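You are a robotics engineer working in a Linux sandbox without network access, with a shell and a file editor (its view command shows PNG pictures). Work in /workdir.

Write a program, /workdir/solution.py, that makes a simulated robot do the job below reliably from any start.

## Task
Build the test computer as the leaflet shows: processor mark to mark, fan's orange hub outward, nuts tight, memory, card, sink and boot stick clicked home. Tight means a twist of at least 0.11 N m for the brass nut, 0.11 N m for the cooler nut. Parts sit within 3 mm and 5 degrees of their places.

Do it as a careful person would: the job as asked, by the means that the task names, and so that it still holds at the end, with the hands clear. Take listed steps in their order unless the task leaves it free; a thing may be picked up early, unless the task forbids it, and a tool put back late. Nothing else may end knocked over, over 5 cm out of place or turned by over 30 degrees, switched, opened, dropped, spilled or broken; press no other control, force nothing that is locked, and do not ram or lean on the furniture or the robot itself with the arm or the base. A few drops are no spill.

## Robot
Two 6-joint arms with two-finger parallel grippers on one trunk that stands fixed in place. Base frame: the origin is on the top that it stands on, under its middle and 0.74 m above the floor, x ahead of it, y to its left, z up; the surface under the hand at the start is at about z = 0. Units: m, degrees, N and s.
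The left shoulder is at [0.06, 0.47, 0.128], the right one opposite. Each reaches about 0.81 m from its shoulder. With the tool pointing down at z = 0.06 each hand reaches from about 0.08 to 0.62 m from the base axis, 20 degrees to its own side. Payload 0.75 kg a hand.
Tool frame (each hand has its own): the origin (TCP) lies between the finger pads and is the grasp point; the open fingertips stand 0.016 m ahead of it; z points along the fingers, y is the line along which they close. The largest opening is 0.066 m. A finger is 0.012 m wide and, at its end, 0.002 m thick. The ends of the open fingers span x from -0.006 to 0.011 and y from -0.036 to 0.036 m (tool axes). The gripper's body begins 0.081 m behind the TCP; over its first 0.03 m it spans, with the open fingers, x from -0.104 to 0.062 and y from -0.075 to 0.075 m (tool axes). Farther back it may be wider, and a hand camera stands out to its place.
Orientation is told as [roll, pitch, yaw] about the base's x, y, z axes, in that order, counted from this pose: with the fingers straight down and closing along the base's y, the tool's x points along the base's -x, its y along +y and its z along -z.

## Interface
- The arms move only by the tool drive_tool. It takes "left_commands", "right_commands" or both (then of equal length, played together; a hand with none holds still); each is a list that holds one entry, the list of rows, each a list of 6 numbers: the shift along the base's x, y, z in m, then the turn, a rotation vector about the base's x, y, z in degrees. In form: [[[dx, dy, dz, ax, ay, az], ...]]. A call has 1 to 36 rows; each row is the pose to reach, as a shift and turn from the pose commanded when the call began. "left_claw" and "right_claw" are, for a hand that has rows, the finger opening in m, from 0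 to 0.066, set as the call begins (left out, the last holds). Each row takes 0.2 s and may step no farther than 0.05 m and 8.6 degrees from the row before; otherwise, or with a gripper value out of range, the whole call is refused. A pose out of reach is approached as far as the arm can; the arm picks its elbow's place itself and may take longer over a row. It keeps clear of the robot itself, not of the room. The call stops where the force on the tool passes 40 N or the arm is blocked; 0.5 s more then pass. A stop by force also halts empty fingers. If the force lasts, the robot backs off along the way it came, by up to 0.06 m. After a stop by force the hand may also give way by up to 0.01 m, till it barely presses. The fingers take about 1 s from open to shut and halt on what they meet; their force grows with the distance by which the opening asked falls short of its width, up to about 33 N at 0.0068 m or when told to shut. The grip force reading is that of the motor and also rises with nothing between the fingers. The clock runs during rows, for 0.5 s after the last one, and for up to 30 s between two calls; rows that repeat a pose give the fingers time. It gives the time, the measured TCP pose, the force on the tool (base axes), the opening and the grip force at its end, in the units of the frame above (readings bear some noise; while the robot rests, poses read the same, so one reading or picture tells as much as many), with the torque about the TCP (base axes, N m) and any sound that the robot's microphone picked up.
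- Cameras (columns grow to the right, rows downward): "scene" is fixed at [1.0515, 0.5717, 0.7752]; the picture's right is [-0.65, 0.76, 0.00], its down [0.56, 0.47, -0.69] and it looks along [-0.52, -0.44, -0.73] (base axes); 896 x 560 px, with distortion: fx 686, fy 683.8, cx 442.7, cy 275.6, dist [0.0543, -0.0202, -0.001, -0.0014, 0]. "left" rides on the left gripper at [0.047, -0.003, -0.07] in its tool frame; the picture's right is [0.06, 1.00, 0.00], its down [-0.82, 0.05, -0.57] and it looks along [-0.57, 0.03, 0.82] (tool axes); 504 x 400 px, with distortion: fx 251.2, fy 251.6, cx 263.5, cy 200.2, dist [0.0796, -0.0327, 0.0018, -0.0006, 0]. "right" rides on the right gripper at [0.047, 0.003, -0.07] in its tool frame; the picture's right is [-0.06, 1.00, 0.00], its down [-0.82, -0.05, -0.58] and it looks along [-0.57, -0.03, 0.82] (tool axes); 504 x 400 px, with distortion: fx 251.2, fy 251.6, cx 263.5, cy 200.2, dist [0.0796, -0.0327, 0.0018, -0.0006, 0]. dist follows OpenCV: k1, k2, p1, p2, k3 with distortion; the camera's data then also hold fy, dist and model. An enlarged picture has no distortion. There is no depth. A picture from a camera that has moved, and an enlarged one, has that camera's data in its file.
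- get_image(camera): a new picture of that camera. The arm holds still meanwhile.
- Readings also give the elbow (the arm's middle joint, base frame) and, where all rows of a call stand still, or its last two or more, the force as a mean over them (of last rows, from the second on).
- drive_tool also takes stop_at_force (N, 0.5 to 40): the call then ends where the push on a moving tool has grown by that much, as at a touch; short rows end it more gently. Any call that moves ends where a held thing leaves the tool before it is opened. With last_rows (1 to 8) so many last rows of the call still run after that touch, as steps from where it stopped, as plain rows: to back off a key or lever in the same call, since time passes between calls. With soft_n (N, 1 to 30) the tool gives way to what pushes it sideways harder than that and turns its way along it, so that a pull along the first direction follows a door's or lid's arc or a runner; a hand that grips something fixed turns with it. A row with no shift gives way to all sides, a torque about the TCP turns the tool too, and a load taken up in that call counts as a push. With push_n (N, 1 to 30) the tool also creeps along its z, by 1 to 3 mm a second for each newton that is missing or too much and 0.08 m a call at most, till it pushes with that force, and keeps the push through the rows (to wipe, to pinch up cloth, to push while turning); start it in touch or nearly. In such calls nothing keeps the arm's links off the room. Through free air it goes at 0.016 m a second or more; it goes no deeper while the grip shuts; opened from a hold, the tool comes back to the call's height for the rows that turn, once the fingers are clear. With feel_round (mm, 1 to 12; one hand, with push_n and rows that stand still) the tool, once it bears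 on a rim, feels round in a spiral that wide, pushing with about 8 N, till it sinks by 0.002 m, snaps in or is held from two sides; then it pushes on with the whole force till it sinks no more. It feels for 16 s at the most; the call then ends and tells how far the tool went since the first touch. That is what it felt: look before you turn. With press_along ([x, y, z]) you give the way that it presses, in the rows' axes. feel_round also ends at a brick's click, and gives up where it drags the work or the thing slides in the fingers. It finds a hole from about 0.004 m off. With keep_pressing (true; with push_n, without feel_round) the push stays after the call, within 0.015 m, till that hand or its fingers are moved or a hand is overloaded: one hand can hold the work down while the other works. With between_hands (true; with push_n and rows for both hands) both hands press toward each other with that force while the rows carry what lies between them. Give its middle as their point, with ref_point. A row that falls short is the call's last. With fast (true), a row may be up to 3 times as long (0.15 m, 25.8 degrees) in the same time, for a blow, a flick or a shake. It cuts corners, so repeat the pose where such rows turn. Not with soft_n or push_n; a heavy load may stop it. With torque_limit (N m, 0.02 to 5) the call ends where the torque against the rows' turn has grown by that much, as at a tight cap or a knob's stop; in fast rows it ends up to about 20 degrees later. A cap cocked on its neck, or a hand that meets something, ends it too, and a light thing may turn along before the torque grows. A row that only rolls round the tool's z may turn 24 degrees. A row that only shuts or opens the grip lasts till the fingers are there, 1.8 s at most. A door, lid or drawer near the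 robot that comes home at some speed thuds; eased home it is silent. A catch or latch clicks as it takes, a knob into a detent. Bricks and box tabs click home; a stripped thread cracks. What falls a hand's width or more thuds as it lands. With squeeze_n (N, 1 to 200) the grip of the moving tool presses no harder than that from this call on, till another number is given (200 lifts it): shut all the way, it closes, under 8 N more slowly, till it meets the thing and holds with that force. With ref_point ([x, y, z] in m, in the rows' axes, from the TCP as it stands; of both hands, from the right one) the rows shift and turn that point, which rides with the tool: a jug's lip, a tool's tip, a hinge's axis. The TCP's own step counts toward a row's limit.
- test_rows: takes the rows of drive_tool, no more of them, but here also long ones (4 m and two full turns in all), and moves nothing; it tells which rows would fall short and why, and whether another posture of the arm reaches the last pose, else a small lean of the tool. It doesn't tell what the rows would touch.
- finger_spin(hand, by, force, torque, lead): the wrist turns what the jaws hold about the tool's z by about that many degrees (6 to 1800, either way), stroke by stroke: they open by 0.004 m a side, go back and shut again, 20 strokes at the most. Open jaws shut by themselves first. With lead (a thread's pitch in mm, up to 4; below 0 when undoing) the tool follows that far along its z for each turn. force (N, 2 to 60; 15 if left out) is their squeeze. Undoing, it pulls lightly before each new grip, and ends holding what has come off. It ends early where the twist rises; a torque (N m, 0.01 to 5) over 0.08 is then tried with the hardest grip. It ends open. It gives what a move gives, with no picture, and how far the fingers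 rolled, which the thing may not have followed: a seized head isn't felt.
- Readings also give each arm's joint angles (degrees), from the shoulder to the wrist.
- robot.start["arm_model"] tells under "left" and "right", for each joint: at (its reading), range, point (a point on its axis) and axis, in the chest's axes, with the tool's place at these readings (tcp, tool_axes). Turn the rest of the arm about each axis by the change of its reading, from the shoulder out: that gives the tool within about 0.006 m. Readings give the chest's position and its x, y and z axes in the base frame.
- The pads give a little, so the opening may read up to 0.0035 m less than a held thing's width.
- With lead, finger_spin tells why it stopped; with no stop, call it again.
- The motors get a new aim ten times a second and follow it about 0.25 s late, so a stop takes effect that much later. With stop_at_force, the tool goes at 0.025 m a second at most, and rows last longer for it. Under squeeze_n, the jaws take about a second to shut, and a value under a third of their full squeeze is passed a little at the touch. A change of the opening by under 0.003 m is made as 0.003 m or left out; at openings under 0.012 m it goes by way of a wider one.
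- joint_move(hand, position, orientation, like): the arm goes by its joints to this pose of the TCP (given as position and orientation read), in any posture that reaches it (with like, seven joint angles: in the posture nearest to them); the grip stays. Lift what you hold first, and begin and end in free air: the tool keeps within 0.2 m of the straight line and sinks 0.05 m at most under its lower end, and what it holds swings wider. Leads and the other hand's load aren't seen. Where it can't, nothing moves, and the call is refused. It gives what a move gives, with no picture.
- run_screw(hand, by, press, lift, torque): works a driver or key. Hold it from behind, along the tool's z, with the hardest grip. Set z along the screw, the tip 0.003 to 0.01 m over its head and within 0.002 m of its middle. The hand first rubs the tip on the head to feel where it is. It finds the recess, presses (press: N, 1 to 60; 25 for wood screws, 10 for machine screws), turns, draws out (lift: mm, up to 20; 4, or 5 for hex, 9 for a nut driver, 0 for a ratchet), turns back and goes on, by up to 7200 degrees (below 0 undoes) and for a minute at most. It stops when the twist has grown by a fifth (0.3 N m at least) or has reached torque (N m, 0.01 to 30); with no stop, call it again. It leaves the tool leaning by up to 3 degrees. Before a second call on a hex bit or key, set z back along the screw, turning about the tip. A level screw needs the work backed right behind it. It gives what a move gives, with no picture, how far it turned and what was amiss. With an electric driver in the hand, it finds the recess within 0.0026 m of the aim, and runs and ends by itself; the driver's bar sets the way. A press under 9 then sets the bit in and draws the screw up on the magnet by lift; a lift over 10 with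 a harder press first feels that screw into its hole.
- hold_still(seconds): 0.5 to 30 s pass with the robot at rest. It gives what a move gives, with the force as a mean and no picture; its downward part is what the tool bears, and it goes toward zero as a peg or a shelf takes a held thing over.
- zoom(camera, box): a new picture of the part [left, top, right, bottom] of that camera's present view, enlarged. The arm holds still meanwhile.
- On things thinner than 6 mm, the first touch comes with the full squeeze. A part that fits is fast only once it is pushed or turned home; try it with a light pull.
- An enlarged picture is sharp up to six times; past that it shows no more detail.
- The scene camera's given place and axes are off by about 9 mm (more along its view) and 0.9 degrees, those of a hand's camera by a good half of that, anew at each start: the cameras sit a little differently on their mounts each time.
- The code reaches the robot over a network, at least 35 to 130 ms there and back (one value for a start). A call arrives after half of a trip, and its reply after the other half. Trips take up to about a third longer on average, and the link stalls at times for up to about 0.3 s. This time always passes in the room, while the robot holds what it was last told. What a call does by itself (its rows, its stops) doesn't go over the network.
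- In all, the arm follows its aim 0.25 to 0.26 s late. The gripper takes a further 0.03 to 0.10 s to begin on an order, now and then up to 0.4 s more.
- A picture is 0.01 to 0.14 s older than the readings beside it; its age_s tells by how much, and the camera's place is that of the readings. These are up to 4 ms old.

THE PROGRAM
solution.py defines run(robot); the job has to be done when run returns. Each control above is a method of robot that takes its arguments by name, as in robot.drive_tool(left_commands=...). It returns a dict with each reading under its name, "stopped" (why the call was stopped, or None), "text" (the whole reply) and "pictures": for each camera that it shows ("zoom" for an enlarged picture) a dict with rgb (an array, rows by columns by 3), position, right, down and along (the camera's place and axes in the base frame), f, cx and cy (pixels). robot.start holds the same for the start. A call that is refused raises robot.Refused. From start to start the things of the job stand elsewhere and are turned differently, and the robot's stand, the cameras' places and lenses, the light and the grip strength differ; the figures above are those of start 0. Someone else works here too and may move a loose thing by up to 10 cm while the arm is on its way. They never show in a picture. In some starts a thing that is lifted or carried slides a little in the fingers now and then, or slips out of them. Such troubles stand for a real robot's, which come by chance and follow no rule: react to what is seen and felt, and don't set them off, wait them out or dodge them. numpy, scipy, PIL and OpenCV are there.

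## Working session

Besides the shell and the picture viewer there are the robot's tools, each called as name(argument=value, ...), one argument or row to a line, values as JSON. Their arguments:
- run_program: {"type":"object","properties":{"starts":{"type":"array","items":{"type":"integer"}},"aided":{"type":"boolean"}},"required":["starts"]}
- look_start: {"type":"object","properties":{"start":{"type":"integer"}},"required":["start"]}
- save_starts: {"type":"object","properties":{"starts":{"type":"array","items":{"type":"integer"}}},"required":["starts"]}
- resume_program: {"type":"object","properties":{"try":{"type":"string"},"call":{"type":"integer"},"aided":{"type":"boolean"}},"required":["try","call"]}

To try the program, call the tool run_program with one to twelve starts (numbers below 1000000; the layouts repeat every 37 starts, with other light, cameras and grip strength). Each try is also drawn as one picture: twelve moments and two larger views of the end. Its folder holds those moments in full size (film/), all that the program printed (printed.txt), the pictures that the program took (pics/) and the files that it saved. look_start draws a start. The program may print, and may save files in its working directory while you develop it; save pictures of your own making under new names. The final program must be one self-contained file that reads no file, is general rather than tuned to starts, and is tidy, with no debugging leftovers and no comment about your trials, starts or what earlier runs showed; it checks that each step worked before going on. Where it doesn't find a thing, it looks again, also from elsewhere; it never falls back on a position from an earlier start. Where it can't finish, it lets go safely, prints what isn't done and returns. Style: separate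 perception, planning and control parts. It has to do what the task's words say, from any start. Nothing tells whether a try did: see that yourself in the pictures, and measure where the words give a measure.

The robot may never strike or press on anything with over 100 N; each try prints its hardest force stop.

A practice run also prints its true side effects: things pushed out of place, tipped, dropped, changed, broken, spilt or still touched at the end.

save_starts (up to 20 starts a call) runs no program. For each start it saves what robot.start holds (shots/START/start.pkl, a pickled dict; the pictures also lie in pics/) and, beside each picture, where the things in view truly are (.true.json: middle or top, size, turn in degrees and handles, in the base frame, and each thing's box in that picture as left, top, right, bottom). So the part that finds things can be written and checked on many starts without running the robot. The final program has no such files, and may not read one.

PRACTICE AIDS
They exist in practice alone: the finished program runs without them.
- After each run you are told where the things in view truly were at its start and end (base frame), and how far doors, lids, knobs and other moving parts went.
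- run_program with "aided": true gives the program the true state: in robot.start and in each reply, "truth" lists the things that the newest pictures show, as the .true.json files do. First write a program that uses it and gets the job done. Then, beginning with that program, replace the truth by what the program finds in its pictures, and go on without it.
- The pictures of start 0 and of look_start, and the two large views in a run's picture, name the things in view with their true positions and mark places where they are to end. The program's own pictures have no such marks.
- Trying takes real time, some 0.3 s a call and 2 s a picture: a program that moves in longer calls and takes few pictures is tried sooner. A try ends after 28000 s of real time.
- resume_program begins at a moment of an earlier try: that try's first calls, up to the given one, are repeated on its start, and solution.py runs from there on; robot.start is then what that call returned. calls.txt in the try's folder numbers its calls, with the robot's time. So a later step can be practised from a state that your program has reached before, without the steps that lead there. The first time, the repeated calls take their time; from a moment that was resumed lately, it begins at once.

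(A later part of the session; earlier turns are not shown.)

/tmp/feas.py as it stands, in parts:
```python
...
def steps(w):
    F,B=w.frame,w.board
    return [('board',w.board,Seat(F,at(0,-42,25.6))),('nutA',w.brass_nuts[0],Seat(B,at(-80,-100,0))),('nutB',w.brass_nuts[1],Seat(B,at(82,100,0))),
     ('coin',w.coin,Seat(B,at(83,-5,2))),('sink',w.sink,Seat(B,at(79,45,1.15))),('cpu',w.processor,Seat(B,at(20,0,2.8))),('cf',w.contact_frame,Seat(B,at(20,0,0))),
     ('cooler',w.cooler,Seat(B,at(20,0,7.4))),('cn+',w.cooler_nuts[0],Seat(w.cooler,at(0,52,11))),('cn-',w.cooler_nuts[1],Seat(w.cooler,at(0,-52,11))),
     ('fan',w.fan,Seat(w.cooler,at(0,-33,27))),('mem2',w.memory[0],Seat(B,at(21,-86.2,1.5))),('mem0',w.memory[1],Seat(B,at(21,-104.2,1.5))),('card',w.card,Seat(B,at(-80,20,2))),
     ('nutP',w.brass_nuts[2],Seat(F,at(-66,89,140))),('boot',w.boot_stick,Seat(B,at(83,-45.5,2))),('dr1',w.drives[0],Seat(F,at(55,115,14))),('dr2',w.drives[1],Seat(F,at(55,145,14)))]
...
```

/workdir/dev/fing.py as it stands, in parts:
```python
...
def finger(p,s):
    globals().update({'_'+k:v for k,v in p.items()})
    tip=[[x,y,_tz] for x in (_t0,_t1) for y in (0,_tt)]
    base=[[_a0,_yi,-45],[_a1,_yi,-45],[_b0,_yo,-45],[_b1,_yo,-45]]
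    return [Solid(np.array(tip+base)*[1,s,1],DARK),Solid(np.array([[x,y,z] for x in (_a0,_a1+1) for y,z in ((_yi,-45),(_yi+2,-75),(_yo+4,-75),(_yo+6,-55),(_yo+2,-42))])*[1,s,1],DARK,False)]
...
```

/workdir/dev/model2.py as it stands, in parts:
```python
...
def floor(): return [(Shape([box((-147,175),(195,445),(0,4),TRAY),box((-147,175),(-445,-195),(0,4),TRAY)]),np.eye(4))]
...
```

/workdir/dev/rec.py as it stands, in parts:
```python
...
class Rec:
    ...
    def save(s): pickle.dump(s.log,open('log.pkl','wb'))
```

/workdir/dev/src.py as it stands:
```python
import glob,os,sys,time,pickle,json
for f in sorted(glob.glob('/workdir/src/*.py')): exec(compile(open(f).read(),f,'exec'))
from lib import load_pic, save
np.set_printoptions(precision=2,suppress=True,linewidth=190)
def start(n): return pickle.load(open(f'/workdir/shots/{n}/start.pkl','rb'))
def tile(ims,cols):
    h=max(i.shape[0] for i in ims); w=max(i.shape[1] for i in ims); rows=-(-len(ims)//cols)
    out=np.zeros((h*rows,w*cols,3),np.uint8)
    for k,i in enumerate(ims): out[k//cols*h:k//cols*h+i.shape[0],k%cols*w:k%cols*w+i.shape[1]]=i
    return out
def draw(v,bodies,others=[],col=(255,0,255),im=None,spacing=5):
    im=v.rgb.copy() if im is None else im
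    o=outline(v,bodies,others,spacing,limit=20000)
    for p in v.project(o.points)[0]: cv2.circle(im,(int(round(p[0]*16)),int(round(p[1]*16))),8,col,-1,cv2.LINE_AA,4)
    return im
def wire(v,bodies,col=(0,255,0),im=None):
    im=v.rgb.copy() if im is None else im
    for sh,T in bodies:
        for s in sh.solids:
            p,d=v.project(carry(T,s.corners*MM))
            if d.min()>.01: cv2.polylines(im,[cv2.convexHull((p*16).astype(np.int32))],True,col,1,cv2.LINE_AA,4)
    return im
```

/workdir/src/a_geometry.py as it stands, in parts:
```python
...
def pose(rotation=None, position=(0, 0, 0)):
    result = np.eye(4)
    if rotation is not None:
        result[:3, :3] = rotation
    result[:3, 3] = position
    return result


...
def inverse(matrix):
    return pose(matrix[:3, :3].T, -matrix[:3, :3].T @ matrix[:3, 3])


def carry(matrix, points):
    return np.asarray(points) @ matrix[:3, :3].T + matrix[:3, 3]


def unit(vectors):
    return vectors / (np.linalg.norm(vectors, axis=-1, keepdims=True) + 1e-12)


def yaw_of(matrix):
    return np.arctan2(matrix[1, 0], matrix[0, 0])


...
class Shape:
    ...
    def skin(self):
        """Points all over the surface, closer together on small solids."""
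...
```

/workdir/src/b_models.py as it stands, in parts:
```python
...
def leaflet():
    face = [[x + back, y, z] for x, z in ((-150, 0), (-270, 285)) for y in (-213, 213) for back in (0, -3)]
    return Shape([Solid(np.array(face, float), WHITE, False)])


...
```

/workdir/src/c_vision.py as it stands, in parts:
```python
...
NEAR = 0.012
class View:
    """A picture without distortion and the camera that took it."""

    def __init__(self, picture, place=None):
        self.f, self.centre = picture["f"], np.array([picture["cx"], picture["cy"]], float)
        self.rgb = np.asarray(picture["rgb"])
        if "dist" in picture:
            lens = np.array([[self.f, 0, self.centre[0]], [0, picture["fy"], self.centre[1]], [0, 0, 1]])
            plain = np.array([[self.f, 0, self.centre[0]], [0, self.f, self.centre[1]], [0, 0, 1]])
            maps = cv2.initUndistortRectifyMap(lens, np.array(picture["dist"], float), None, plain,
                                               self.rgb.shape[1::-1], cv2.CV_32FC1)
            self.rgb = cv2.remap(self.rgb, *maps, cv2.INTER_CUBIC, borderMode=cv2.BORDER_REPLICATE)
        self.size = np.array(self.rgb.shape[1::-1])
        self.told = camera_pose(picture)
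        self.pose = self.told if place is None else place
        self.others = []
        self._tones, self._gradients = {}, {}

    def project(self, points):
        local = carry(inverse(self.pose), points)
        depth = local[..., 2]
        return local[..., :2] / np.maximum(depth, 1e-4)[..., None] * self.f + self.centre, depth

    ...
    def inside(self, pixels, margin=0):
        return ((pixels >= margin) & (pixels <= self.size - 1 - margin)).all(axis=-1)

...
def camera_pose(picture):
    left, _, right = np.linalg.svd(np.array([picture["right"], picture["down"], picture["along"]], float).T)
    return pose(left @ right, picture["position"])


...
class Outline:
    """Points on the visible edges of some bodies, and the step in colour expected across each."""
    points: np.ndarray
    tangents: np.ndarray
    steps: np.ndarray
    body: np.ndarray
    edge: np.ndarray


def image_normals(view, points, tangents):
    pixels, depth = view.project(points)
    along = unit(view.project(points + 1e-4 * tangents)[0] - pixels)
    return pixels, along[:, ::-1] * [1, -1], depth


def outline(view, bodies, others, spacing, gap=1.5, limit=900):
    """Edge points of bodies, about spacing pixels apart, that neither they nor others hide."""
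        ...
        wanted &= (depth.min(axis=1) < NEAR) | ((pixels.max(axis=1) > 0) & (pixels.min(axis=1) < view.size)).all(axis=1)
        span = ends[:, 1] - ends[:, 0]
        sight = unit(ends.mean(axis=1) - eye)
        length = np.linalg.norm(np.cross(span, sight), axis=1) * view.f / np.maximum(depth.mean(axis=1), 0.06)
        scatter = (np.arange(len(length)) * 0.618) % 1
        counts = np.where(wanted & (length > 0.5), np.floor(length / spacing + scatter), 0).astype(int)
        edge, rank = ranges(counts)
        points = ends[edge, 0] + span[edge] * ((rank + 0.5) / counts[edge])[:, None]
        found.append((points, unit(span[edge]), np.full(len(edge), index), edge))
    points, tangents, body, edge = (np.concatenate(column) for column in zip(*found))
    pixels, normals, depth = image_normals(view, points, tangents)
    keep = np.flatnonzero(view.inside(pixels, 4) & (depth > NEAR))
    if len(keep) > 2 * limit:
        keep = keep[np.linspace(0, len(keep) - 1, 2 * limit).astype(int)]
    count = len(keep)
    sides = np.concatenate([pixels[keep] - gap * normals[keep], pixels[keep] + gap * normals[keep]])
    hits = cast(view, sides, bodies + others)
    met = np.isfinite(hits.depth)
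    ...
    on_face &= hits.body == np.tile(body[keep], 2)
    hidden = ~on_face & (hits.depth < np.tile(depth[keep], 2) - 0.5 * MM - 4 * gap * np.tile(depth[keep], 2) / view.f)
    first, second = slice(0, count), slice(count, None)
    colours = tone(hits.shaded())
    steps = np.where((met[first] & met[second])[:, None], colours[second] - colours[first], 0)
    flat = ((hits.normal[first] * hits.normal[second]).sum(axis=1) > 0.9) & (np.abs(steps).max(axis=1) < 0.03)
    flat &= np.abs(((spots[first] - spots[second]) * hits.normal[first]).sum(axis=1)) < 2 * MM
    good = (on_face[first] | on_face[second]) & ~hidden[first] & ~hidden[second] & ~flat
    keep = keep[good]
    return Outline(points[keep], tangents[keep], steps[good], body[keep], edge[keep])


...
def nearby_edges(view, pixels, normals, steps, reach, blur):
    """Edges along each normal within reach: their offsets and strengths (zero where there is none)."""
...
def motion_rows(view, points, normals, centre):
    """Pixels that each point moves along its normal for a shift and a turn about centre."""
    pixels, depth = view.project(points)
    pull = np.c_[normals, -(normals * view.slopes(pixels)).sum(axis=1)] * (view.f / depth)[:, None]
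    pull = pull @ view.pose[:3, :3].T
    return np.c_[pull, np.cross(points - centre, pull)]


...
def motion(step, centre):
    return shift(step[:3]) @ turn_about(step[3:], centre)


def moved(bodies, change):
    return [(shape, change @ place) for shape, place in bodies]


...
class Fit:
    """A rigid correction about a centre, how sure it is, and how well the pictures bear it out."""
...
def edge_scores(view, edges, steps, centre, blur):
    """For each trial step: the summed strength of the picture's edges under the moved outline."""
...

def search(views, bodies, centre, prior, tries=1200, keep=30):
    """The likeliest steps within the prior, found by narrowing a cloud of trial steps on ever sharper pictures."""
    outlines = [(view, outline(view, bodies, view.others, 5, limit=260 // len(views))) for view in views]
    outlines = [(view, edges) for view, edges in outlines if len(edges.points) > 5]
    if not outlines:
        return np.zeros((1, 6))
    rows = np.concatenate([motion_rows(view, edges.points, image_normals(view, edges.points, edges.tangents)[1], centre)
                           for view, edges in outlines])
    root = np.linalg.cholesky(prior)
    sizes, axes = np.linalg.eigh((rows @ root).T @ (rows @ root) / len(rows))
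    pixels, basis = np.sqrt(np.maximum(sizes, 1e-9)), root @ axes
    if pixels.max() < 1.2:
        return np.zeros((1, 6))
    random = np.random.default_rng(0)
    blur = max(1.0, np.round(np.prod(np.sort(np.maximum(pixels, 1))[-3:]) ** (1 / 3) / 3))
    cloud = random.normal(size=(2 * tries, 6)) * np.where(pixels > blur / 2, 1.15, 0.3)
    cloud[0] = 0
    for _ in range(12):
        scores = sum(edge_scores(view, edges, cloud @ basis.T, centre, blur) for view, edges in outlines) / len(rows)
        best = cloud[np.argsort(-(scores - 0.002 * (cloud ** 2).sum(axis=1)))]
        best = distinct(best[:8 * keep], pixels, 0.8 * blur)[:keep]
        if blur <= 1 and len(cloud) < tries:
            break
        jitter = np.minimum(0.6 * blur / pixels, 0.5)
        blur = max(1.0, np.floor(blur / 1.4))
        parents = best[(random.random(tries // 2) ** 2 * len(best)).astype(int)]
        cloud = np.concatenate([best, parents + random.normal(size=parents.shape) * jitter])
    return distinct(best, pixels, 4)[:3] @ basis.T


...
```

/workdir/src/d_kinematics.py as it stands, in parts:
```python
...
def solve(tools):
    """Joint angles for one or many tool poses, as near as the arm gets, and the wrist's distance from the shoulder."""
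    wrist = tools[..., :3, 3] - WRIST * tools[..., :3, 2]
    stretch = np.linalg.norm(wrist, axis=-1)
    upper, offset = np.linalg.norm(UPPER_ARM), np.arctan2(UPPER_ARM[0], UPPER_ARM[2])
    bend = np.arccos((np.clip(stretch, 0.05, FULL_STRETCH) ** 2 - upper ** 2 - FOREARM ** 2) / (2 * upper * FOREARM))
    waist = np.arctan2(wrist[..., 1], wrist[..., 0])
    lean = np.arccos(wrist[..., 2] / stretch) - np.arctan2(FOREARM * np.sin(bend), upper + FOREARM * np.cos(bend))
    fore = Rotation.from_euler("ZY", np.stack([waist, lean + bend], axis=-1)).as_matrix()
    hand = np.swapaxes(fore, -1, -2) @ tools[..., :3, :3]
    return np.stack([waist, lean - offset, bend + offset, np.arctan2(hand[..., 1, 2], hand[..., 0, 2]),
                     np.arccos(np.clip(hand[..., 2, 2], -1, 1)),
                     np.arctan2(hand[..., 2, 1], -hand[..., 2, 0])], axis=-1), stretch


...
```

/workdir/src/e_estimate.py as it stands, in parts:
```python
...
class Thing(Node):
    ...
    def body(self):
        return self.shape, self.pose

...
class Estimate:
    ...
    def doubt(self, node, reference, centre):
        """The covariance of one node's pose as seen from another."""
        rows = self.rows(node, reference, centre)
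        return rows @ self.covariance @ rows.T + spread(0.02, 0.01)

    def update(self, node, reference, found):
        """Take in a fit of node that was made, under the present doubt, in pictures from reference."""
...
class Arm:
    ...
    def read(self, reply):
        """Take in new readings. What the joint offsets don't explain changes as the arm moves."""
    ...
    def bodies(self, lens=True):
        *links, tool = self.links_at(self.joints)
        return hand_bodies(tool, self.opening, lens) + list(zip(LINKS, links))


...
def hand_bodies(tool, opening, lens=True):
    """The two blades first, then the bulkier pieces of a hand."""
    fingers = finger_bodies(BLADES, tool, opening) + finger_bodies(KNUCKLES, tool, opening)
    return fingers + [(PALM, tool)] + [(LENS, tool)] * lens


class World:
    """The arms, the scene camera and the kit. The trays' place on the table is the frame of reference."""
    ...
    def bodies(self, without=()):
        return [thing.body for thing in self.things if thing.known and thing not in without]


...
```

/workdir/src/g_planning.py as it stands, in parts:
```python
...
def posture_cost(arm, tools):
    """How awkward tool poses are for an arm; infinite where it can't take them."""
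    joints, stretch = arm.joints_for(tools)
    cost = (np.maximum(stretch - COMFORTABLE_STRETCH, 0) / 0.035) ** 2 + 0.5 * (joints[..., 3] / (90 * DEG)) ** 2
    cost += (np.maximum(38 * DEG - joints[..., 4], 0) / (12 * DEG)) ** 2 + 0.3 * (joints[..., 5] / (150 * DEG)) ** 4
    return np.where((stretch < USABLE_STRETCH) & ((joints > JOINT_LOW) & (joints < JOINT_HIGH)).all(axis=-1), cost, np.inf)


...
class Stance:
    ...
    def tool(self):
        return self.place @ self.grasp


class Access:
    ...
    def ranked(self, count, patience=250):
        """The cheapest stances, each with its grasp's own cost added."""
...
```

```bash
cd /workdir; python - <<'E'
p='src/d_kinematics.py'; s=open(p).read()
s=s.replace('''    fore = Rotation.from_euler("ZY", np.stack([waist, lean + bend], axis=-1)).as_matrix()
    hand = np.swapaxes(fore, -1, -2) @ tools[..., :3, :3]
''','''    fore = Rotation.from_euler("ZY", np.c_[waist.ravel(), (lean + bend).ravel()]).inv().as_matrix()
    hand = fore.reshape(waist.shape + (3, 3)) @ tools[..., :3, :3]
''')
open(p,'w').write(s)
E
(./py /tmp/feas.py 0 0 > /tmp/f1.txt 2>&1 &  ./py /tmp/feas.py -36 0 > /tmp/f2.txt 2>&1; wait); cat /tmp/f1.txt /tmp/f2.txt
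```

```text
                 board      nutA      nutB      coin      sink       cpu        cf    cooler       cn+       cn-       fan      mem2      mem0      card      nutP      boot       dr1       dr2
500  40 l        -/ 0      -/ 0  D 6.7/23      -/ 0  h 6.8/45      -/ 0      -/ 0      -/ 0  D 6.7/30      -/ 0      -/ 0      -/ 0      -/ 0  h 1.2/23  D 0.5/ 0      -/ 0  D 2.1/15  D 1.5/15 
500  40 r        -/ 0  h 0.2/ 0      -/ 0      -/ 0      -/ 0  h 3.5/38  h 3.8/38      -/ 0      -/ 0      -/ 0  h 4.5/38  h 4.7/23  h 2.2/ 8  D 2.9/23  h 6.7/52  h 5.5/52      -/ 0      -/ 0 
500 -20 l        -/ 0      -/ 0      -/ 0      -/ 0      -/ 0      -/ 0      -/ 0      -/ 0      -/ 0      -/ 0      -/ 0      -/ 0      -/ 0  h 2.1/38  D 1.1/15      -/ 0  D 3.9/30  D 2.3/23 
500 -20 r        -/ 0  h 0.2/ 0      -/ 0  h 4.2/45  h 8.1/52  h 2.2/23  h 2.4/23  h 3.4/38      -/ 0      -/ 0  h 1.5/30  h 4.9/23  h 1.1/ 8  D 1.4/15  h 4.0/45  h 3.3/38      -/ 0      -/ 0 
450  40 l    h 5.1/15      -/ 0  D 2.7/15  D 5.1/45  D 6.3/38  h 2.9/30  h 3.5/30      -/ 0  D 2.5/23      -/ 0      -/ 0      -/ 0      -/ 0  h 0.7/15  D 0.4/ 8      -/ 0  D 1.0/ 8  D 0.7/ 8 
450  40 r    D 3.9/15  h 0.2/ 8      -/ 0  h 3.6/45  h 7.5/52  h 2.2/23  h 2.4/23  h 3.2/30      -/ 0      -/ 0  h 2.0/38  h 4.3/23  h 1.1/ 8  D 1.8/15  h 3.5/45  h 2.6/38      -/ 0      -/ 0 
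450 -60 l        -/ 0      -/ 0      -/ 0      -/ 0      -/ 0      -/ 0      -/ 0      -/ 0  D 7.5/30      -/ 0      -/ 0      -/ 0      -/ 0  h 2.0/38  D 1.1/15      -/ 0  D 3.6/23  D 1.9/23 
450 -60 r    D 2.1/ 0  h 0.2/ 8      -/ 0  h 1.2/15  h 1.4/30  h 1.1/ 8  h 1.2/ 8  h 0.6/15      -/ 0      -/ 0  h 0.5/15  h 4.3/23  h 0.6/ 0  D 0.4/ 0  h 1.4/30  h 2.3/38      -/ 0      -/ 0 
400  40 l    h 2.2/ 8      -/ 0  D 0.9/ 8  D 2.1/30  D 6.2/38  D 2.1/ 8  h 1.6/15  D 7.3/45  D 1.8/23      -/ 0      -/ 0      -/ 0      -/ 0  h 0.4/ 8  D 0.4/ 8      -/ 0  D 0.4/ 0  D 0.3/ 0 
400  40 r    D 1.8/ 8  h 0.2/ 8      -/ 0  h 1.7/30  h 2.2/38  h 1.4/15  h 1.6/15  h 1.4/30      -/ 0      -/ 0  h 1.2/30  h 4.2/23  h 0.6/ 0  D 1.1/15  h 3.1/45  h 2.4/38      -/ 0      -/ 0 
400 -60 l        -/ 0      -/ 0  D 4.6/23      -/ 0  D 7.3/38  h 4.2/30  h 4.8/30      -/ 0  D 4.4/30      -/ 0      -/ 0      -/ 0      -/ 0  h 1.3/30  D 0.6/ 8      -/ 0  D 1.6/15  D 1.1/15 
400 -60 r    D 0.7/ 8  h 0.2/ 8  h 3.6/23  h 0.6/15  h 0.6/15  h 0.4/ 0  h 0.6/ 0  h 0.3/ 8      -/ 0      -/ 0  h 0.3/ 8  h 4.3/23  h 0.6/ 0  D 0.4/ 8  h 1.0/23  h 1.4/ 8      -/ 0      -/ 0 
5.135152339935303
                 board      nutA      nutB      coin      sink       cpu        cf    cooler       cn+       cn-       fan      mem2      mem0      card      nutP      boot       dr1       dr2
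500  40 l        -/ 0      -/ 0  D 5.1/23      -/ 0  D 6.4/30      -/ 0      -/ 0      -/ 0  D 4.4/23      -/ 0      -/ 0      -/ 0      -/ 0  h 0.6/15  D 0.4/ 8      -/ 0  D 1.3/15  D 0.8/ 8 
500  40 r        -/ 0  h 0.3/ 0      -/ 0  h 4.0/45      -/ 0  h 2.5/30  h 2.7/30      -/ 0      -/ 0      -/ 0  h 3.1/38  h 5.3/15  h 1.2/ 8  D 2.1/23  h 7.8/52  h 3.1/38      -/ 0      -/ 0 
500 -20 l        -/ 0      -/ 0  D 6.1/23      -/ 0  h 6.8/45  h 7.5/38  h 8.0/38      -/ 0  D 7.3/30      -/ 0      -/ 0      -/ 0      -/ 0  h 2.1/30  D 0.6/ 8      -/ 0  D 2.5/15  D 1.6/15 
500 -20 r    D 4.4/15  h 0.7/ 0      -/ 0  h 2.2/30  h 2.8/38  h 1.7/23  h 1.9/23  h 1.6/30      -/ 0      -/ 0  h 1.0/23  h 5.4/15  h 0.6/ 0  D 0.9/ 8  h 2.6/38  h 2.4/38      -/ 0      -/ 0 
450  40 l        -/ 0      -/ 0  D 1.6/ 8  D 2.7/30  D 3.7/30  h 3.3/30  h 3.9/30      -/ 0  D 1.9/23      -/ 0      -/ 0      -/ 0      -/ 0  h 0.6/15  D 0.4/ 8      -/ 0  D 0.5/ 0  D 0.3/ 0 
450  40 r    D 2.9/ 8  h 0.2/ 8      -/ 0  h 2.0/30  h 2.7/38  h 1.5/15  h 1.8/15  h 2.9/23      -/ 0      -/ 0  h 1.4/30  h 5.0/15  h 0.6/ 0  D 1.2/15  h 3.7/45  h 2.4/38      -/ 0      -/ 0 
450 -60 l        -/ 0      -/ 0  D 5.1/23      -/ 0  h 4.8/38  h 6.8/38  h 7.3/38      -/ 0  D 5.8/30      -/ 0      -/ 0      -/ 0      -/ 0  h 1.4/30  D 0.7/ 8      -/ 0  D 2.1/15  D 1.3/15 
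450 -60 r    D 1.5/ 8  h 0.2/ 8      -/ 0  h 0.6/15  h 0.8/23  h 1.3/ 8  h 1.5/ 8  h 0.4/ 8      -/ 0      -/ 0  h 0.3/ 8  h 5.0/15  h 0.6/ 0  D 0.4/ 0  h 1.0/23  h 2.0/ 8      -/ 0      -/ 0 
400  40 l    h 1.9/ 8      -/ 0  D 0.3/ 0  D 1.8/30  D 3.7/30  D 1.6/ 8  h 1.5/ 8  D 3.5/30  D 1.9/23      -/ 0      -/ 0      -/ 0      -/ 0  h 0.3/ 8  D 0.4/ 8      -/ 0  D 0.3/ 8  D 0.3/ 8 
400  40 r    D 1.2/ 8  h 0.2/ 8      -/ 0  h 1.2/15  h 1.4/30  h 1.0/ 8  h 1.2/ 8  h 0.9/23      -/ 0      -/ 0  h 0.8/23  h 5.0/15  h 0.6/ 0  D 0.9/ 8  h 2.4/38  h 2.4/38      -/ 0      -/ 0 
400 -60 l        -/ 0      -/ 0  D 2.9/15  D 5.0/45  D 4.4/30  h 3.0/30  h 3.6/30      -/ 0  D 2.9/23      -/ 0      -/ 0      -/ 0      -/ 0  h 1.0/23  D 0.4/ 0      -/ 0  D 1.0/15  D 0.7/ 8 
400 -60 r    D 0.7/ 8  h 0.2/ 8  h 2.6/15  h 0.2/ 0  h 0.4/ 8  h 0.4/ 0  h 0.6/ 0  h 0.2/ 0      -/ 0      -/ 0  h 0.2/ 0  h 4.6/30  h 0.6/ 0  D 0.4/ 8  h 0.7/15  h 0.6/ 8      -/ 0      -/ 0 
5.921576976776123
```

```bash
cd /workdir; cat > /tmp/b.py <<'E'
sys=__import__('sys'); sys.path.insert(0,'/tmp')
from feas import *
w=World(start(0)); w.stand.local=at(-450,60)
for name,th,seat in steps(w):
    if name=='cn-': break
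    th.parent,th.local=seat.base,seat.local
obs=w.bodies([th]); P=seat.pose
for cam in (0,180):
  print('cam',cam)
  for ln in (0,10,15,20,25,30,35,40,45):
    row=[]
    for az in range(-90,91,15):
        R=rot(Z*(90+az)*DEG)@rot(Y*-ln*DEG)@rot(Z*cam*DEG)@DOWN
        T=pose(R,carry(P,[0,0,.008])-R@PAD); b=hand_bodies(T,.0197)
        g=[gap(skin([x]),obs,.02)/MM for x in b]; k=int(np.argmin(g)); row.append('%4.0f%s%s'%(g[k],'bbkkPL'[k],' ' if posture_cost(w.arms['right'],T)<np.inf else '*'))
    print(ln,''.join(row))
E
./py /tmp/b.py
```

```text
cam 0
0  -14k  -17k  -20k  -20k  -16k   -7k   -1k   -7k  -16k  -20k  -20k  -17k  -14k 
10  -13k  -14k  -14k  -11k   -5k   -1k   -1k   -1k   -5k  -11k  -14k  -14k  -13k 
15  -13k  -13k  -11k   -7k   -1k   -1k   -1k   -1k   -1k   -7k  -11k  -13k  -13k 
20  -13k  -11k   -8k   -2k   -1k   -1k   -1k   -1k   -1k   -2k   -8k  -11k  -13k 
25  -12k   -9k   -5k   -1k   -1k   -1k    2k   -1k   -1k   -1k   -5k   -9k  -12k*
30  -12k   -8k   -2k   -1k   -1k   -1k    2b   -1k   -1k   -1k   -2k   -8k  -12k*
35  -12k   -6k   -1k   -1k   -1k    1k    2b    1k   -1k   -1k   -1k   -6k* -12k*
40  -11k   -4k   -1k   -1k   -1k    2b    2b    2b   -1k   -1k   -1k   -4k* -11k*
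45  -11k   -3k   -1k*  -1k*  -0k    2b    2b    2b   -0k   -1k   -1k   -3k* -11k*
cam 180
0  -14k  -17k  -17k* -13k*  -7L   -7L   -7L   -7L   -7L  -13k  -17k  -17k  -14k 
10  -13k  -13k  -11k*  -5k*  -1k   -1k   -1k   -1k   -1k   -5k  -11k  -13k  -13k 
15  -13k  -12k   -8k   -1k*  -1k   -1k    1k   -1k   -1k   -1k   -8k  -12k  -13k 
20  -13k  -10k   -5k   -1k   -1k   -1k    3b   -1k   -1k   -1k   -5k  -10k  -13k 
25  -14k   -9k   -2k   -1k   -1k   -0k    2b   -0k   -1k   -1k   -2k   -9k  -14k*
30  -14k   -7k   -1k   -1k   -1k    2b    2b    2b   -1k   -1k   -1k   -7k* -14k*
35  -13k   -6k   -1k   -1k   -1k    2b    2b    2b   -1k   -1k   -1k   -6k* -13k*
40  -12k   -5k   -1k*  -1k*   0k    2b    2b    2b    0k   -1k   -1k   -5k* -12k*
45  -12k   -2k   -1k*  -1k*   2b    2b    2b    2b    2b   -1k   -1k   -2k* -12k*
```

```bash
cd /workdir; cat dev/fing.py; cat > /tmp/b.py <<'E'
from src import *
ims=[]
for n in (1,3,5,9,12,17):
    s=start(n); ims.append(cv2.resize(s['pictures']['scene']['rgb'],(672,420),interpolation=cv2.INTER_AREA)); print(s['left_position'],s['right_position'],s['left_orientation'])
save(tile(ims,2),'t')
E
./py /tmp/b.py
```

```text
import pickle
from model2 import *
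from kin import read_pose, read_q
def views(st):
    L=pickle.load(open(f'/workdir/runs/007_start{st}/log.pkl','rb')); out=[]
    for n,k,r in L:
        if 'left_position' in r: last=r
        if n=='zoom' and k['camera']!='scene':
            h=k['camera']; v=View(r['pictures']['zoom']); v.pose=inverse(read_pose(last,h))@v.told; v.open=last[h+'_opening']*1000; v.key=f'{h[0]}{st}'; v.name=''; out.append(v)
    return out
DARK=(40,40,40)
def finger(p,s):
    globals().update({'_'+k:v for k,v in p.items()})
    tip=[[x,y,_tz] for x in (_t0,_t1) for y in (0,_tt)]
    base=[[_a0,_yi,-45],[_a1,_yi,-45],[_b0,_yo,-45],[_b1,_yo,-45]]
    return [Solid(np.array(tip+base)*[1,s,1],DARK),Solid(np.array([[x,y,z] for x in (_a0,_a1+1) for y,z in ((_yi,-45),(_yi+2,-75),(_yo+4,-75),(_yo+6,-55),(_yo+2,-42))])*[1,s,1],DARK,False)]
def build(p,v):
    e=[p[v.key+c] for c in 'xyzabc']; E=pose(rot(np.array(e[3:])*DEG*.2),np.array(e[:3])*MM)
    E=v.pose@E@inverse(v.pose)
    return [(finger(p,s),E@at(0,s*v.open/2,0)) for s in (1,-1)]
P=dict(tz=16,t0=-3,t1=9,tt=2,a0=-12,a1=18,yi=3,yo=22,b0=-12,b1=18)
[0.2965, 0.1942, 0.3018] [0.3287, -0.1254, 0.2122] [0.9, 0.8, -0.2]
[0.3035, 0.7396, 0.2283] [0.3217, -0.1436, 0.2126] [-1.1, 1.1, 0.3]
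[0.3036, 0.7402, 0.2455] [0.3338, -0.11, 0.2122] [-1.2, 1.2, 0.3]
[0.2986, 0.7434, 0.2029] [0.2703, -0.0956, 0.2123] [-1.1, 1.0, 0.2]
[0.2371, 0.7849, 0.2357] [0.2853, -0.0326, 0.2109] [-0.7, 0.5, 0.2]
[0.2921, 0.7488, 0.2049] [0.3405, -0.0887, 0.2112] [-1.2, 1.1, 0.2]
```

View /workdir/pics/t.png

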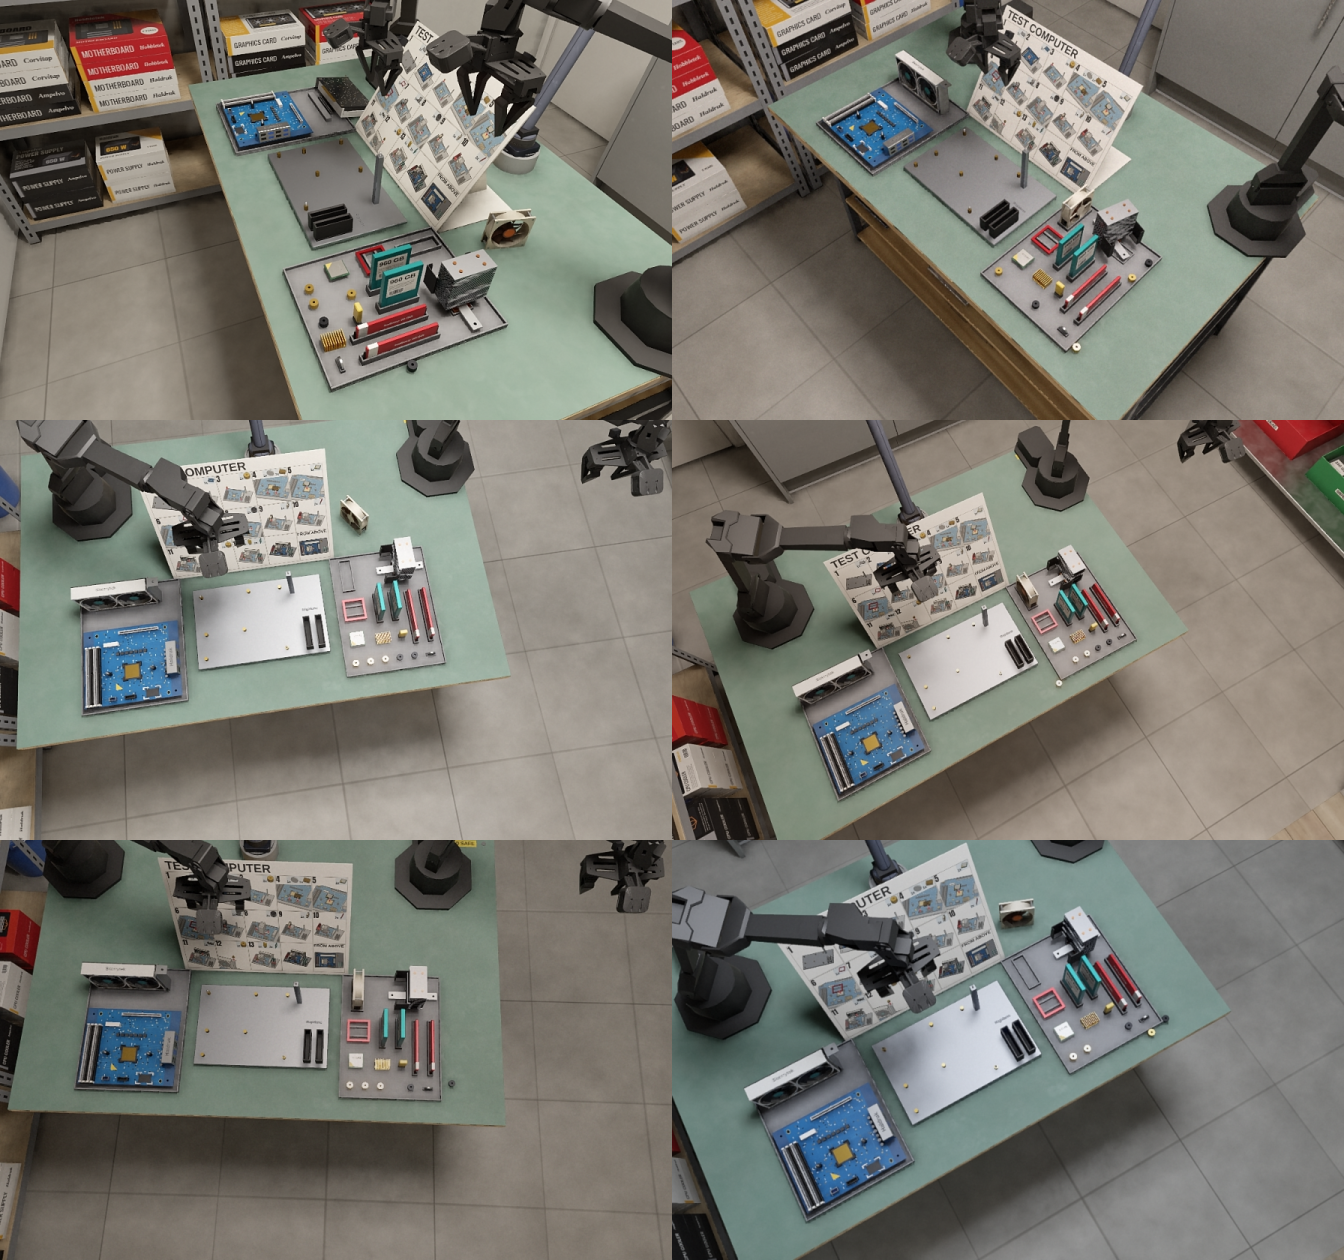

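```bash
cd /workdir; ls src
cp /tmp/feas.py dev/feas.py
python - <<'E'
p='/workdir/src/c_vision.py'; s=open(p).read()
s=s[:s.index('def search(')]
s=s.replace('''    def __init__(self, picture, place=None):
        self.f,''','''    def __init__(self, picture, camera=None):
        self.f,''')
s=s.replace('''            plain = np.array([[self.f, 0''','''            self.f *= 1.04
            plain = np.array([[self.f, 0''')
s=s.replace('''        self.told = camera_pose(picture)
        self.pose = self.told if place is None else place
        self.others = []
''','''        self.camera, self.pose = camera, camera_pose(picture) if camera is None else camera.pose
''')
s=s.replace('''def moved(bodies, change):
    return [(shape, change @ place) for shape, place in bodies]
''','''def tracer(view, bodies, others):
    """A function that draws the outline of bodies after a change of their pose."""
    return lambda change, spacing, limit: outline(view, [(shape, change @ place) for shape, place in bodies],
                                                  others, spacing, limit=limit)


def finger_tracer(view, tool, opening):
    """The same for the edges along which the dark fingers stand out in their own camera's picture."""
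    shares = np.linspace(0.04, 0.96, 24)[:, None, None]
    ends = np.concatenate([FINGER_EDGES * [1, side, 1] + Y * side * opening / 2 for side in (1, -1)])
    inner = np.repeat([[0.002, side * (opening / 2 + 0.005), -0.005] for side in (1, -1)], len(FINGER_EDGES), axis=0)

    def trace(change, spacing, limit):
        place = change @ tool
        points = carry(place, ends[:, 0] + shares * (ends[:, 1] - ends[:, 0])).reshape(-1, 3)
        tangents = np.tile(unit(ends[:, 1] - ends[:, 0]) @ place[:3, :3].T, (len(shares), 1))
        pixels, normals, depth = image_normals(view, points, tangents)
        inward = ((view.project(carry(place, np.tile(inner, (len(shares), 1))))[0] - pixels) * normals).sum(axis=1)
        seen = view.inside(pixels, 6) & (depth > NEAR)
        return Outline(points[seen], tangents[seen], -np.sign(inward[seen, None]) * np.ones(3))
    return trace
''')
s=s.replace('''    steps: np.ndarray
    body: np.ndarray
    edge: np.ndarray
''','''    steps: np.ndarray
''')
s=s.replace("found.append((points, unit(span[edge]), np.full(len(edge), index), edge))","found.append((points, unit(span[edge]), np.full(len(edge), index)))")
s=s.replace("points, tangents, body, edge = (","points, tangents, body = (")
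s=s.replace("    keep = keep[good]\n    return Outline(points[keep], tangents[keep], steps[good], body[keep], edge[keep])","    return Outline(points[keep[good]], tangents[keep[good]], steps[good])")
s+='''def search(view, edges, centre, prior, random, tries=1200, keep=30):
    """The likeliest steps within the prior, found by narrowing a cloud of trial steps on ever sharper pictures."""
    if len(edges.points) < 6:
        return np.zeros((1, 6))
    rows = motion_rows(view, edges.points, image_normals(view, edges.points, edges.tangents)[1], centre)
    root = np.linalg.cholesky(prior)
    sizes, axes = np.linalg.eigh((rows @ root).T @ (rows @ root) / len(rows))
    pixels, basis = np.sqrt(np.maximum(sizes, 1e-9)), root @ axes
    if pixels.max() < 1.0:
        return np.zeros((1, 6))
    blur = max(1.0, np.round(np.prod(np.sort(np.maximum(pixels, 1))[-3:]) ** (1 / 3) / 3))
    cloud = random.normal(size=(2 * tries, 6)) * np.where(pixels > blur / 2, 1.15, 0.3)
    cloud[0] = 0
    for _ in range(12):
        scores = edge_scores(view, edges, cloud @ basis.T, centre, blur) / len(rows)
        best = cloud[np.argsort(-(scores - 0.002 * (cloud ** 2).sum(axis=1)))]
        best = distinct(best[:8 * keep], pixels, 0.8 * blur)[:keep]
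        if blur <= 1 and len(cloud) < tries:
            break
        jitter = np.minimum(0.6 * blur / pixels, 0.5)
        blur = max(1.0, np.floor(blur / 1.4))
        parents = best[(random.random(tries // 2) ** 2 * len(best)).astype(int)]
        cloud = np.concatenate([best, parents + random.normal(size=parents.shape) * jitter])
    return distinct(best, pixels, 4)[:3] @ basis.T


def distinct(ranked, scales, distance):
    """The ranked points without those that lie close to a better one."""
    close = np.linalg.norm((ranked[:, None] - ranked[None]) * scales, axis=2) < distance
    kept = []
    for index in range(len(ranked)):
        if not close[index, kept].any():
            kept.append(index)
    return ranked[kept]


def polish(view, trace, centre, prior, step, reaches=(4, 3, 3, 2, 2)):
    """Least squares of the distances between the model's edges and the picture's, under the prior."""
    firmness = np.linalg.inv(prior)
    for stage, reach in enumerate(reaches):
        if stage in (0, 2):
            drawn = motion(step, centre)
            edges = trace(drawn, 3, 450)
            if len(edges.points) < 6:
                return Fit(np.zeros(6), centre, np.zeros((6, 6)), 0.0, 0, 0.0)
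        change = motion(step, centre) @ inverse(drawn)
        points = carry(change, edges.points)
        pixels, normals, _ = image_normals(view, points, edges.tangents @ change[:3, :3].T)
        offsets, strength = nearby_edges(view, pixels, normals, edges.steps, int(reach) + 1, 0.8)
        strength = strength / (strength + 0.12) * (strength > 0.025)
        pick = np.arange(len(points)), (strength * np.exp(-2 * (offsets / reach) ** 2)).argmax(axis=1)
        miss = offsets[pick]
        weight = strength[pick] / (1 + (miss / (0.25 * reach)) ** 2) ** 2 / (0.4 * reach) ** 2
        rows = motion_rows(view, points, normals, centre + step[:3])
        information = rows.T @ (rows * weight[:, None])
        step = step + np.linalg.solve(information + firmness, rows.T @ (weight * miss) - firmness @ step)
    support = (np.minimum(strength[pick] / 0.4, 1) * np.exp(-0.5 * (miss / 0.8) ** 2)).mean()
    return Fit(step, centre, information, support, len(points), np.sqrt(step @ firmness @ step))


def best_fit(fits):
    most = max(found.count for found in fits) + 1
    return max(fits, key=lambda found: found.support * (found.count / most) ** 0.3 - 0.004 * found.surprise ** 2)


def fit(view, trace, centre, prior, effort=1):
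    """The rigid correction that makes a traced outline agree best with the view; more effort for wide priors."""
    random = np.random.default_rng(0)
    edges = trace(at(), 5, 260)
    steps = [step for _ in range(effort) for step in search(view, edges, centre, prior, random)]
    best = best_fit([polish(view, trace, centre, prior, step) for step in steps])
    if effort > 1:
        steps = search(view, trace(best.change, 5, 260), centre + best.step[:3], prior / 9, random)
        best = best_fit([best] + [polish(view, trace, centre, prior, best.step + step) for step in steps])
    return best
'''
open(p,'w').write(s)
E
cat > /tmp/b.py <<'E'
from src import *
for n in range(20):
    s=start(n); w=World(s); t=time.time(); E=w.estimate
    v=View(s['pictures']['scene'],w.scene); out=[]
    things=[t_ for t_ in w.things if t_ not in w.brass_nuts+w.cooler_nuts+[w.leaflet]]
    c=np.zeros(3)
    F=fit(v,tracer(v,[x.body for x in things],[w.leaflet.body]),c,E.doubt(w.table,w.scene,c),4); E.update(w.table,w.scene,F)
    L=inverse(w.stand.pose); tr=[x for x in json.load(open(f'/workdir/shots/{n}/pics/000_scene.true.json'))['things'] if x['name']=='test frame'][0]
    print(n,'%.2f %d %.1f'%(F.support,F.count,F.surprise),(L[:3,3]-[*tr['centre'][:2],0])/MM,'%.1f'%(yaw_of(L)/DEG-tr['yaw']+90),'%.1fs'%(time.time()-t),end=' | ')
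    for h,a in w.arms.items():
        v=View(s['pictures'][h],a.camera); c=a.tool.pose[:3,3]
        F=fit(v,finger_tracer(v,a.tool.pose,a.opening),c,E.doubt(a.tool,a.camera,c),2); m0=a.camera.local; E.update(a.tool,a.camera,F)
        print(h[0],'%.2f %d'%(F.support,F.count),(a.camera.local-m0)[:3,3]/MM,end=' ')
    print()
print(pickle.load(open('/workdir/data/finger.pkl','rb')))
E
./py /tmp/b.py
```

```text
a_geometry.py
b_models.py
b_parts.py
c_vision.py
d_kinematics.py
e_estimate.py
g_planning.py
0 0.64 437 1.3 [  9.41 -11.93   0.72] 0.9 0.9s | l 0.85 119 [-3.05 -4.39  7.34] r 0.93 129 [-0.46  4.28  0.94] 
1 0.65 414 1.6 [-6.66  4.71  0.79] 0.1 0.7s | l 0.97 119 [-7.46 -2.11  7.74] r 0.95 121 [-4.01  3.52  6.48] 
2 0.63 428 1.6 [14.38 -2.72  1.05] 1.0 0.8s | l 0.76 125 [-2.29 -0.41  3.9 ] r 0.88 129 [-2.9  -4.73 -0.09] 
3 0.64 441 1.3 [ 15.66 -16.1   -0.02] 0.4 0.7s | l 0.81 137 [ 4.79  3.09 -5.03] r 0.96 135 [ 4.96  3.4  -4.22] 
4 0.67 413 1.7 [0.   3.14 1.45] -0.5 0.7s | l 0.94 127 [-5.39 -1.73  0.31] r 0.98 137 [-3.33 -3.89 -7.17] 
5 0.66 398 1.3 [-9.3   8.14 -0.82] 0.4 0.7s | l 0.96 128 [-1.65 -4.2   1.12] r 0.90 126 [-4.79 -1.04  2.61] 
6 0.68 452 0.8 [-10.68   7.64  -0.79] -0.7 0.8s | l 0.98 138 [ 1.15 -0.9  -6.6 ] r 0.96 124 [3.69 5.89 6.1 ] 
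7 0.65 447 0.8 [ -0.75 -13.74   0.59] -0.0 0.8s | l 0.94 132 [-4.32 -1.2  -2.46] r 0.88 135 [-5.42 -2.07 -6.05] 
8 0.63 438 1.6 [13.57 -5.32 -0.17] 0.2 0.8s | l 0.96 128 [0.39 9.6  0.57] r 0.93 131 [-0.34  2.38 -1.22] 
9 0.69 372 1.4 [ 1.16 -8.23  0.79] 0.8 0.6s | l 0.86 143 [  4.47   3.25 -13.98] r 0.93 141 [ -1.54   3.52 -11.42] 
10 0.64 436 2.0 [-13.66  -0.63  -0.58] -0.5 0.8s | l 0.97 126 [-0.33  0.27  3.33] r 0.94 125 [-9.1  -2.78  1.63] 
11 0.67 433 1.6 [ 8.35 -0.95  1.15] -0.1 0.8s | l 0.95 135 [ 6.11  2.07 -3.76] r 0.94 139 [ 7.43 -0.02 -5.59] 
12 0.65 389 1.4 [ 6.62  4.96 -1.64] 0.1 0.7s | l 0.97 141 [ 4.14 -3.12 -9.59] r 0.91 126 [-0.25  5.83  2.38] 
13 0.65 439 1.2 [-2.   -4.8  -0.25] -0.4 0.7s | l 0.97 132 [ 3.93 -3.78 -1.57] r 0.97 117 [-4.77 -0.66  9.95] 
14 0.66 363 0.9 [5.08 5.75 0.11] -0.6 0.6s | l 0.87 124 [-4.76 -3.85  4.17] r 0.94 142 [  3.67  -0.83 -11.66] 
15 0.68 445 1.2 [-14.02  10.64  -0.08] -0.3 0.8s | l 0.93 126 [2.92 0.5  2.62] r 0.91 108 [-5.7  -5.63 15.53] 
16 0.72 368 1.7 [20.59 -8.38  1.64] -0.4 0.7s | l 0.95 137 [ 3.88 -0.56 -6.07] r 0.90 133 [ 4.84  2.7  -2.5 ] 
17 0.68 407 1.4 [10.82  3.3  -0.68] 0.1 0.8s | l 0.97 116 [ 1.   -2.36 10.22] r 0.91 123 [-1.79  1.23  4.65] 
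18 0.67 388 1.3 [-9.79  6.68  0.32] -0.4 0.8s | l 0.96 124 [3.31 3.87 4.62] r 0.94 137 [ 3.81 -3.98 -6.1 ] 
19 0.64 401 1.9 [-13.53 -14.82  -1.63] 0.1 0.8s | l 0.97 125 [ 2.92 -4.4   4.59] r 0.86 127 [-1.69  5.34  1.17] 
(array([ 15.21,   8.44,  -1.32,   1.94,  18.35,  24.06, -27.06,   7.03,  20.  , -46.  ,  -0.11]), {'l0': array([-4.54, -1.45,  8.19, -0.11,  0.24,  0.11]), 'l1': array([-3.1 ,  1.44, 10.13, -0.01,  0.44, -0.06]), 'l10': array([-0.07, -2.34,  2.12,  0.01,  0.27, -0.16]), 'l11': array([ 2.61, -2.49, -5.86,  0.25,  0.26, -0.72]), 'l12': array([ -2.66,   2.48, -10.11,  -0.03,   0.34,  -0.01]), 'l13': array([-4.68, -1.98, -3.45,  0.05,  0.15, -0.21]), 'l14': array([-5.24,  0.6 ,  5.48, -0.14,  0.14,  0.16]), 'l15': array([ 0.47, -3.28,  0.78, -0.03,  0.14, -0.23]), 'l16': array([ 0.28, -0.29, -7.41,  0.23,  0.05,  0.01]), 'l17': array([-2.4 , -8.03,  7.16,  0.34, -0.  , -0.2 ]), 'l18': array([ 4.63, -4.54,  2.42,  0.05,  0.1 ,  0.01]), 'l19': array([-5.18, -5.3 ,  1.41,  0.04,  0.04,  0.07]), 'l2': array([-1.59, -1.35,  4.35,  0.25,  0.25,  0.16]), 'l3': array([ 3.77, -1.44, -7.  , -0.08,  0.08, -0.36]), 'l4': array([-1.77,  4.03,  3.1 ,  0.58,  0.18, -0.14]), 'l5': array([-4.55, -0.03,  0.78, -0.21, -0.19, -0.76]), 'l6': array([-0.66,  1.92, -6.5 , -0.34,  0.19,  0.2 ]), 'l7': array([-2.42,  5.31,  0.4 , -0.29,  0.5 , -0.23]), 'l8': array([9.06, 0.35, 0.91, 0.02, 0.43, 0.24]), 'l9': array([  3.65,   3.95, -12.8 ,  -0.43,   0.21,  -0.27]), 'r0': array([ 5.04, -0.27,  0.92, -0.04, -0.27, -0.19]), 'r1': array([ 3.33, -0.03,  7.7 , -0.33, -0.12,  0.21]), 'r10': array([-2.98,  2.92, 10.11,  0.31, -0.03,  0.05]), 'r11': array([-0.45, -2.59, -8.83, -0.3 , -0.19, -0.26]), 'r12': array([ 6.15, -1.13,  2.05,  0.17,  0.03,  0.4 ]), 'r13': array([-0.51, -0.5 , 10.83, -0.19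, -0.17, -0.03]), 'r14': array([ -1.74,   4.31, -11.3 ,   0.16,   0.15,   0.17]), 'r15': array([-2.27, -2.33,  5.62, -0.12,  0.06,  0.37]), 'r16': array([ 2.11, -2.76, -5.25,  0.47,  0.29,  0.37]), 'r17': array([ 0.69, -1.33,  4.6 ,  0.18,  0.29,  0.25]), 'r18': array([-3.91,  0.96, -7.1 , -0.05, -0.08, -0.37]), 'r19': array([ 5.1 ,  0.96,  1.92,  0.31, -0.27,  0.12]), 'r2': array([-5.2 ,  3.4 ,  2.  , -0.14, -0.16,  0.33]), 'r3': array([ 2.87, -1.98, -6.56, -0.09, -0.08, -0.34]), 'r4': array([-3.55,  6.72, -4.25, -0.37, -0.19,  0.08]), 'r5': array([-1.68,  2.64,  4.82, -0.07,  0.04,  0.23]), 'r6': array([ 5.2 , -6.75,  2.33,  0.14,  0.28,  0.65]), 'r7': array([-1.49,  6.63, -1.78,  0.16, -0.24,  0.01]), 'r8': array([ 2.42,  1.88, -0.65, -0.33, -0.35, -0.63]), 'r9': array([ 2.38,  0.4 , -2.13, -0.14,  0.01, -0.15])})
```

```bash
cd /workdir; cat > /tmp/b.py <<'E'
from src import *
old=pickle.load(open('/workdir/data/finger.pkl','rb'))[1]; ims=[]
for n in range(20):
    s=start(n); w=World(s); E=w.estimate
    for h,a in w.arms.items():
        v=View(s['pictures'][h],a.camera); c=a.tool.pose[:3,3]
        F=fit(v,finger_tracer(v,a.tool.pose,a.opening),c,E.doubt(a.tool,a.camera,c),2); m0=a.camera.local; E.update(a.tool,a.camera,F)
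        d=(inverse(m0)@a.camera.local)[:3,3]/MM
        if np.abs(d-old[h[0]+str(n)][:3]).max()>1.2:
            print(n,h,d,old[h[0]+str(n)][:3],np.sqrt(np.diag(E.doubt(a.tool,a.camera,c)))[:3]/MM)
            v.pose=a.camera.pose; im=v.rgb.copy()
            for p in v.project(finger_tracer(v,a.tool.pose,a.opening)(at(),0,0).points)[0]: cv2.circle(im,(int(p[0]*16),int(p[1]*16)),12,(255,0,255),-1,cv2.LINE_AA,4)
            ims.append(im)
save(tile(ims[:4],2),'t')
E
./py /tmp/b.py
```

```text
7 right [-1.75  8.   -1.77] [-1.49  6.63 -1.78] [0.13 0.12 0.16]
9 right [ 3.6   7.65 -8.58] [ 2.38  0.4  -2.13] [0.14 0.11 0.16]
10 right [-2.21  6.64  6.65] [-2.98  2.92 10.11] [0.12 0.12 0.14]
13 right [-0.37 -1.79 10.91] [-0.51 -0.5  10.83] [0.11 0.14 0.14]
15 right [-5.27 -3.97 16.18] [-2.27 -2.33  5.62] [0.12 0.17 0.13]
17 left [-2.29 -6.8   7.71] [-2.4  -8.03  7.16] [0.11 0.14 0.14]
```

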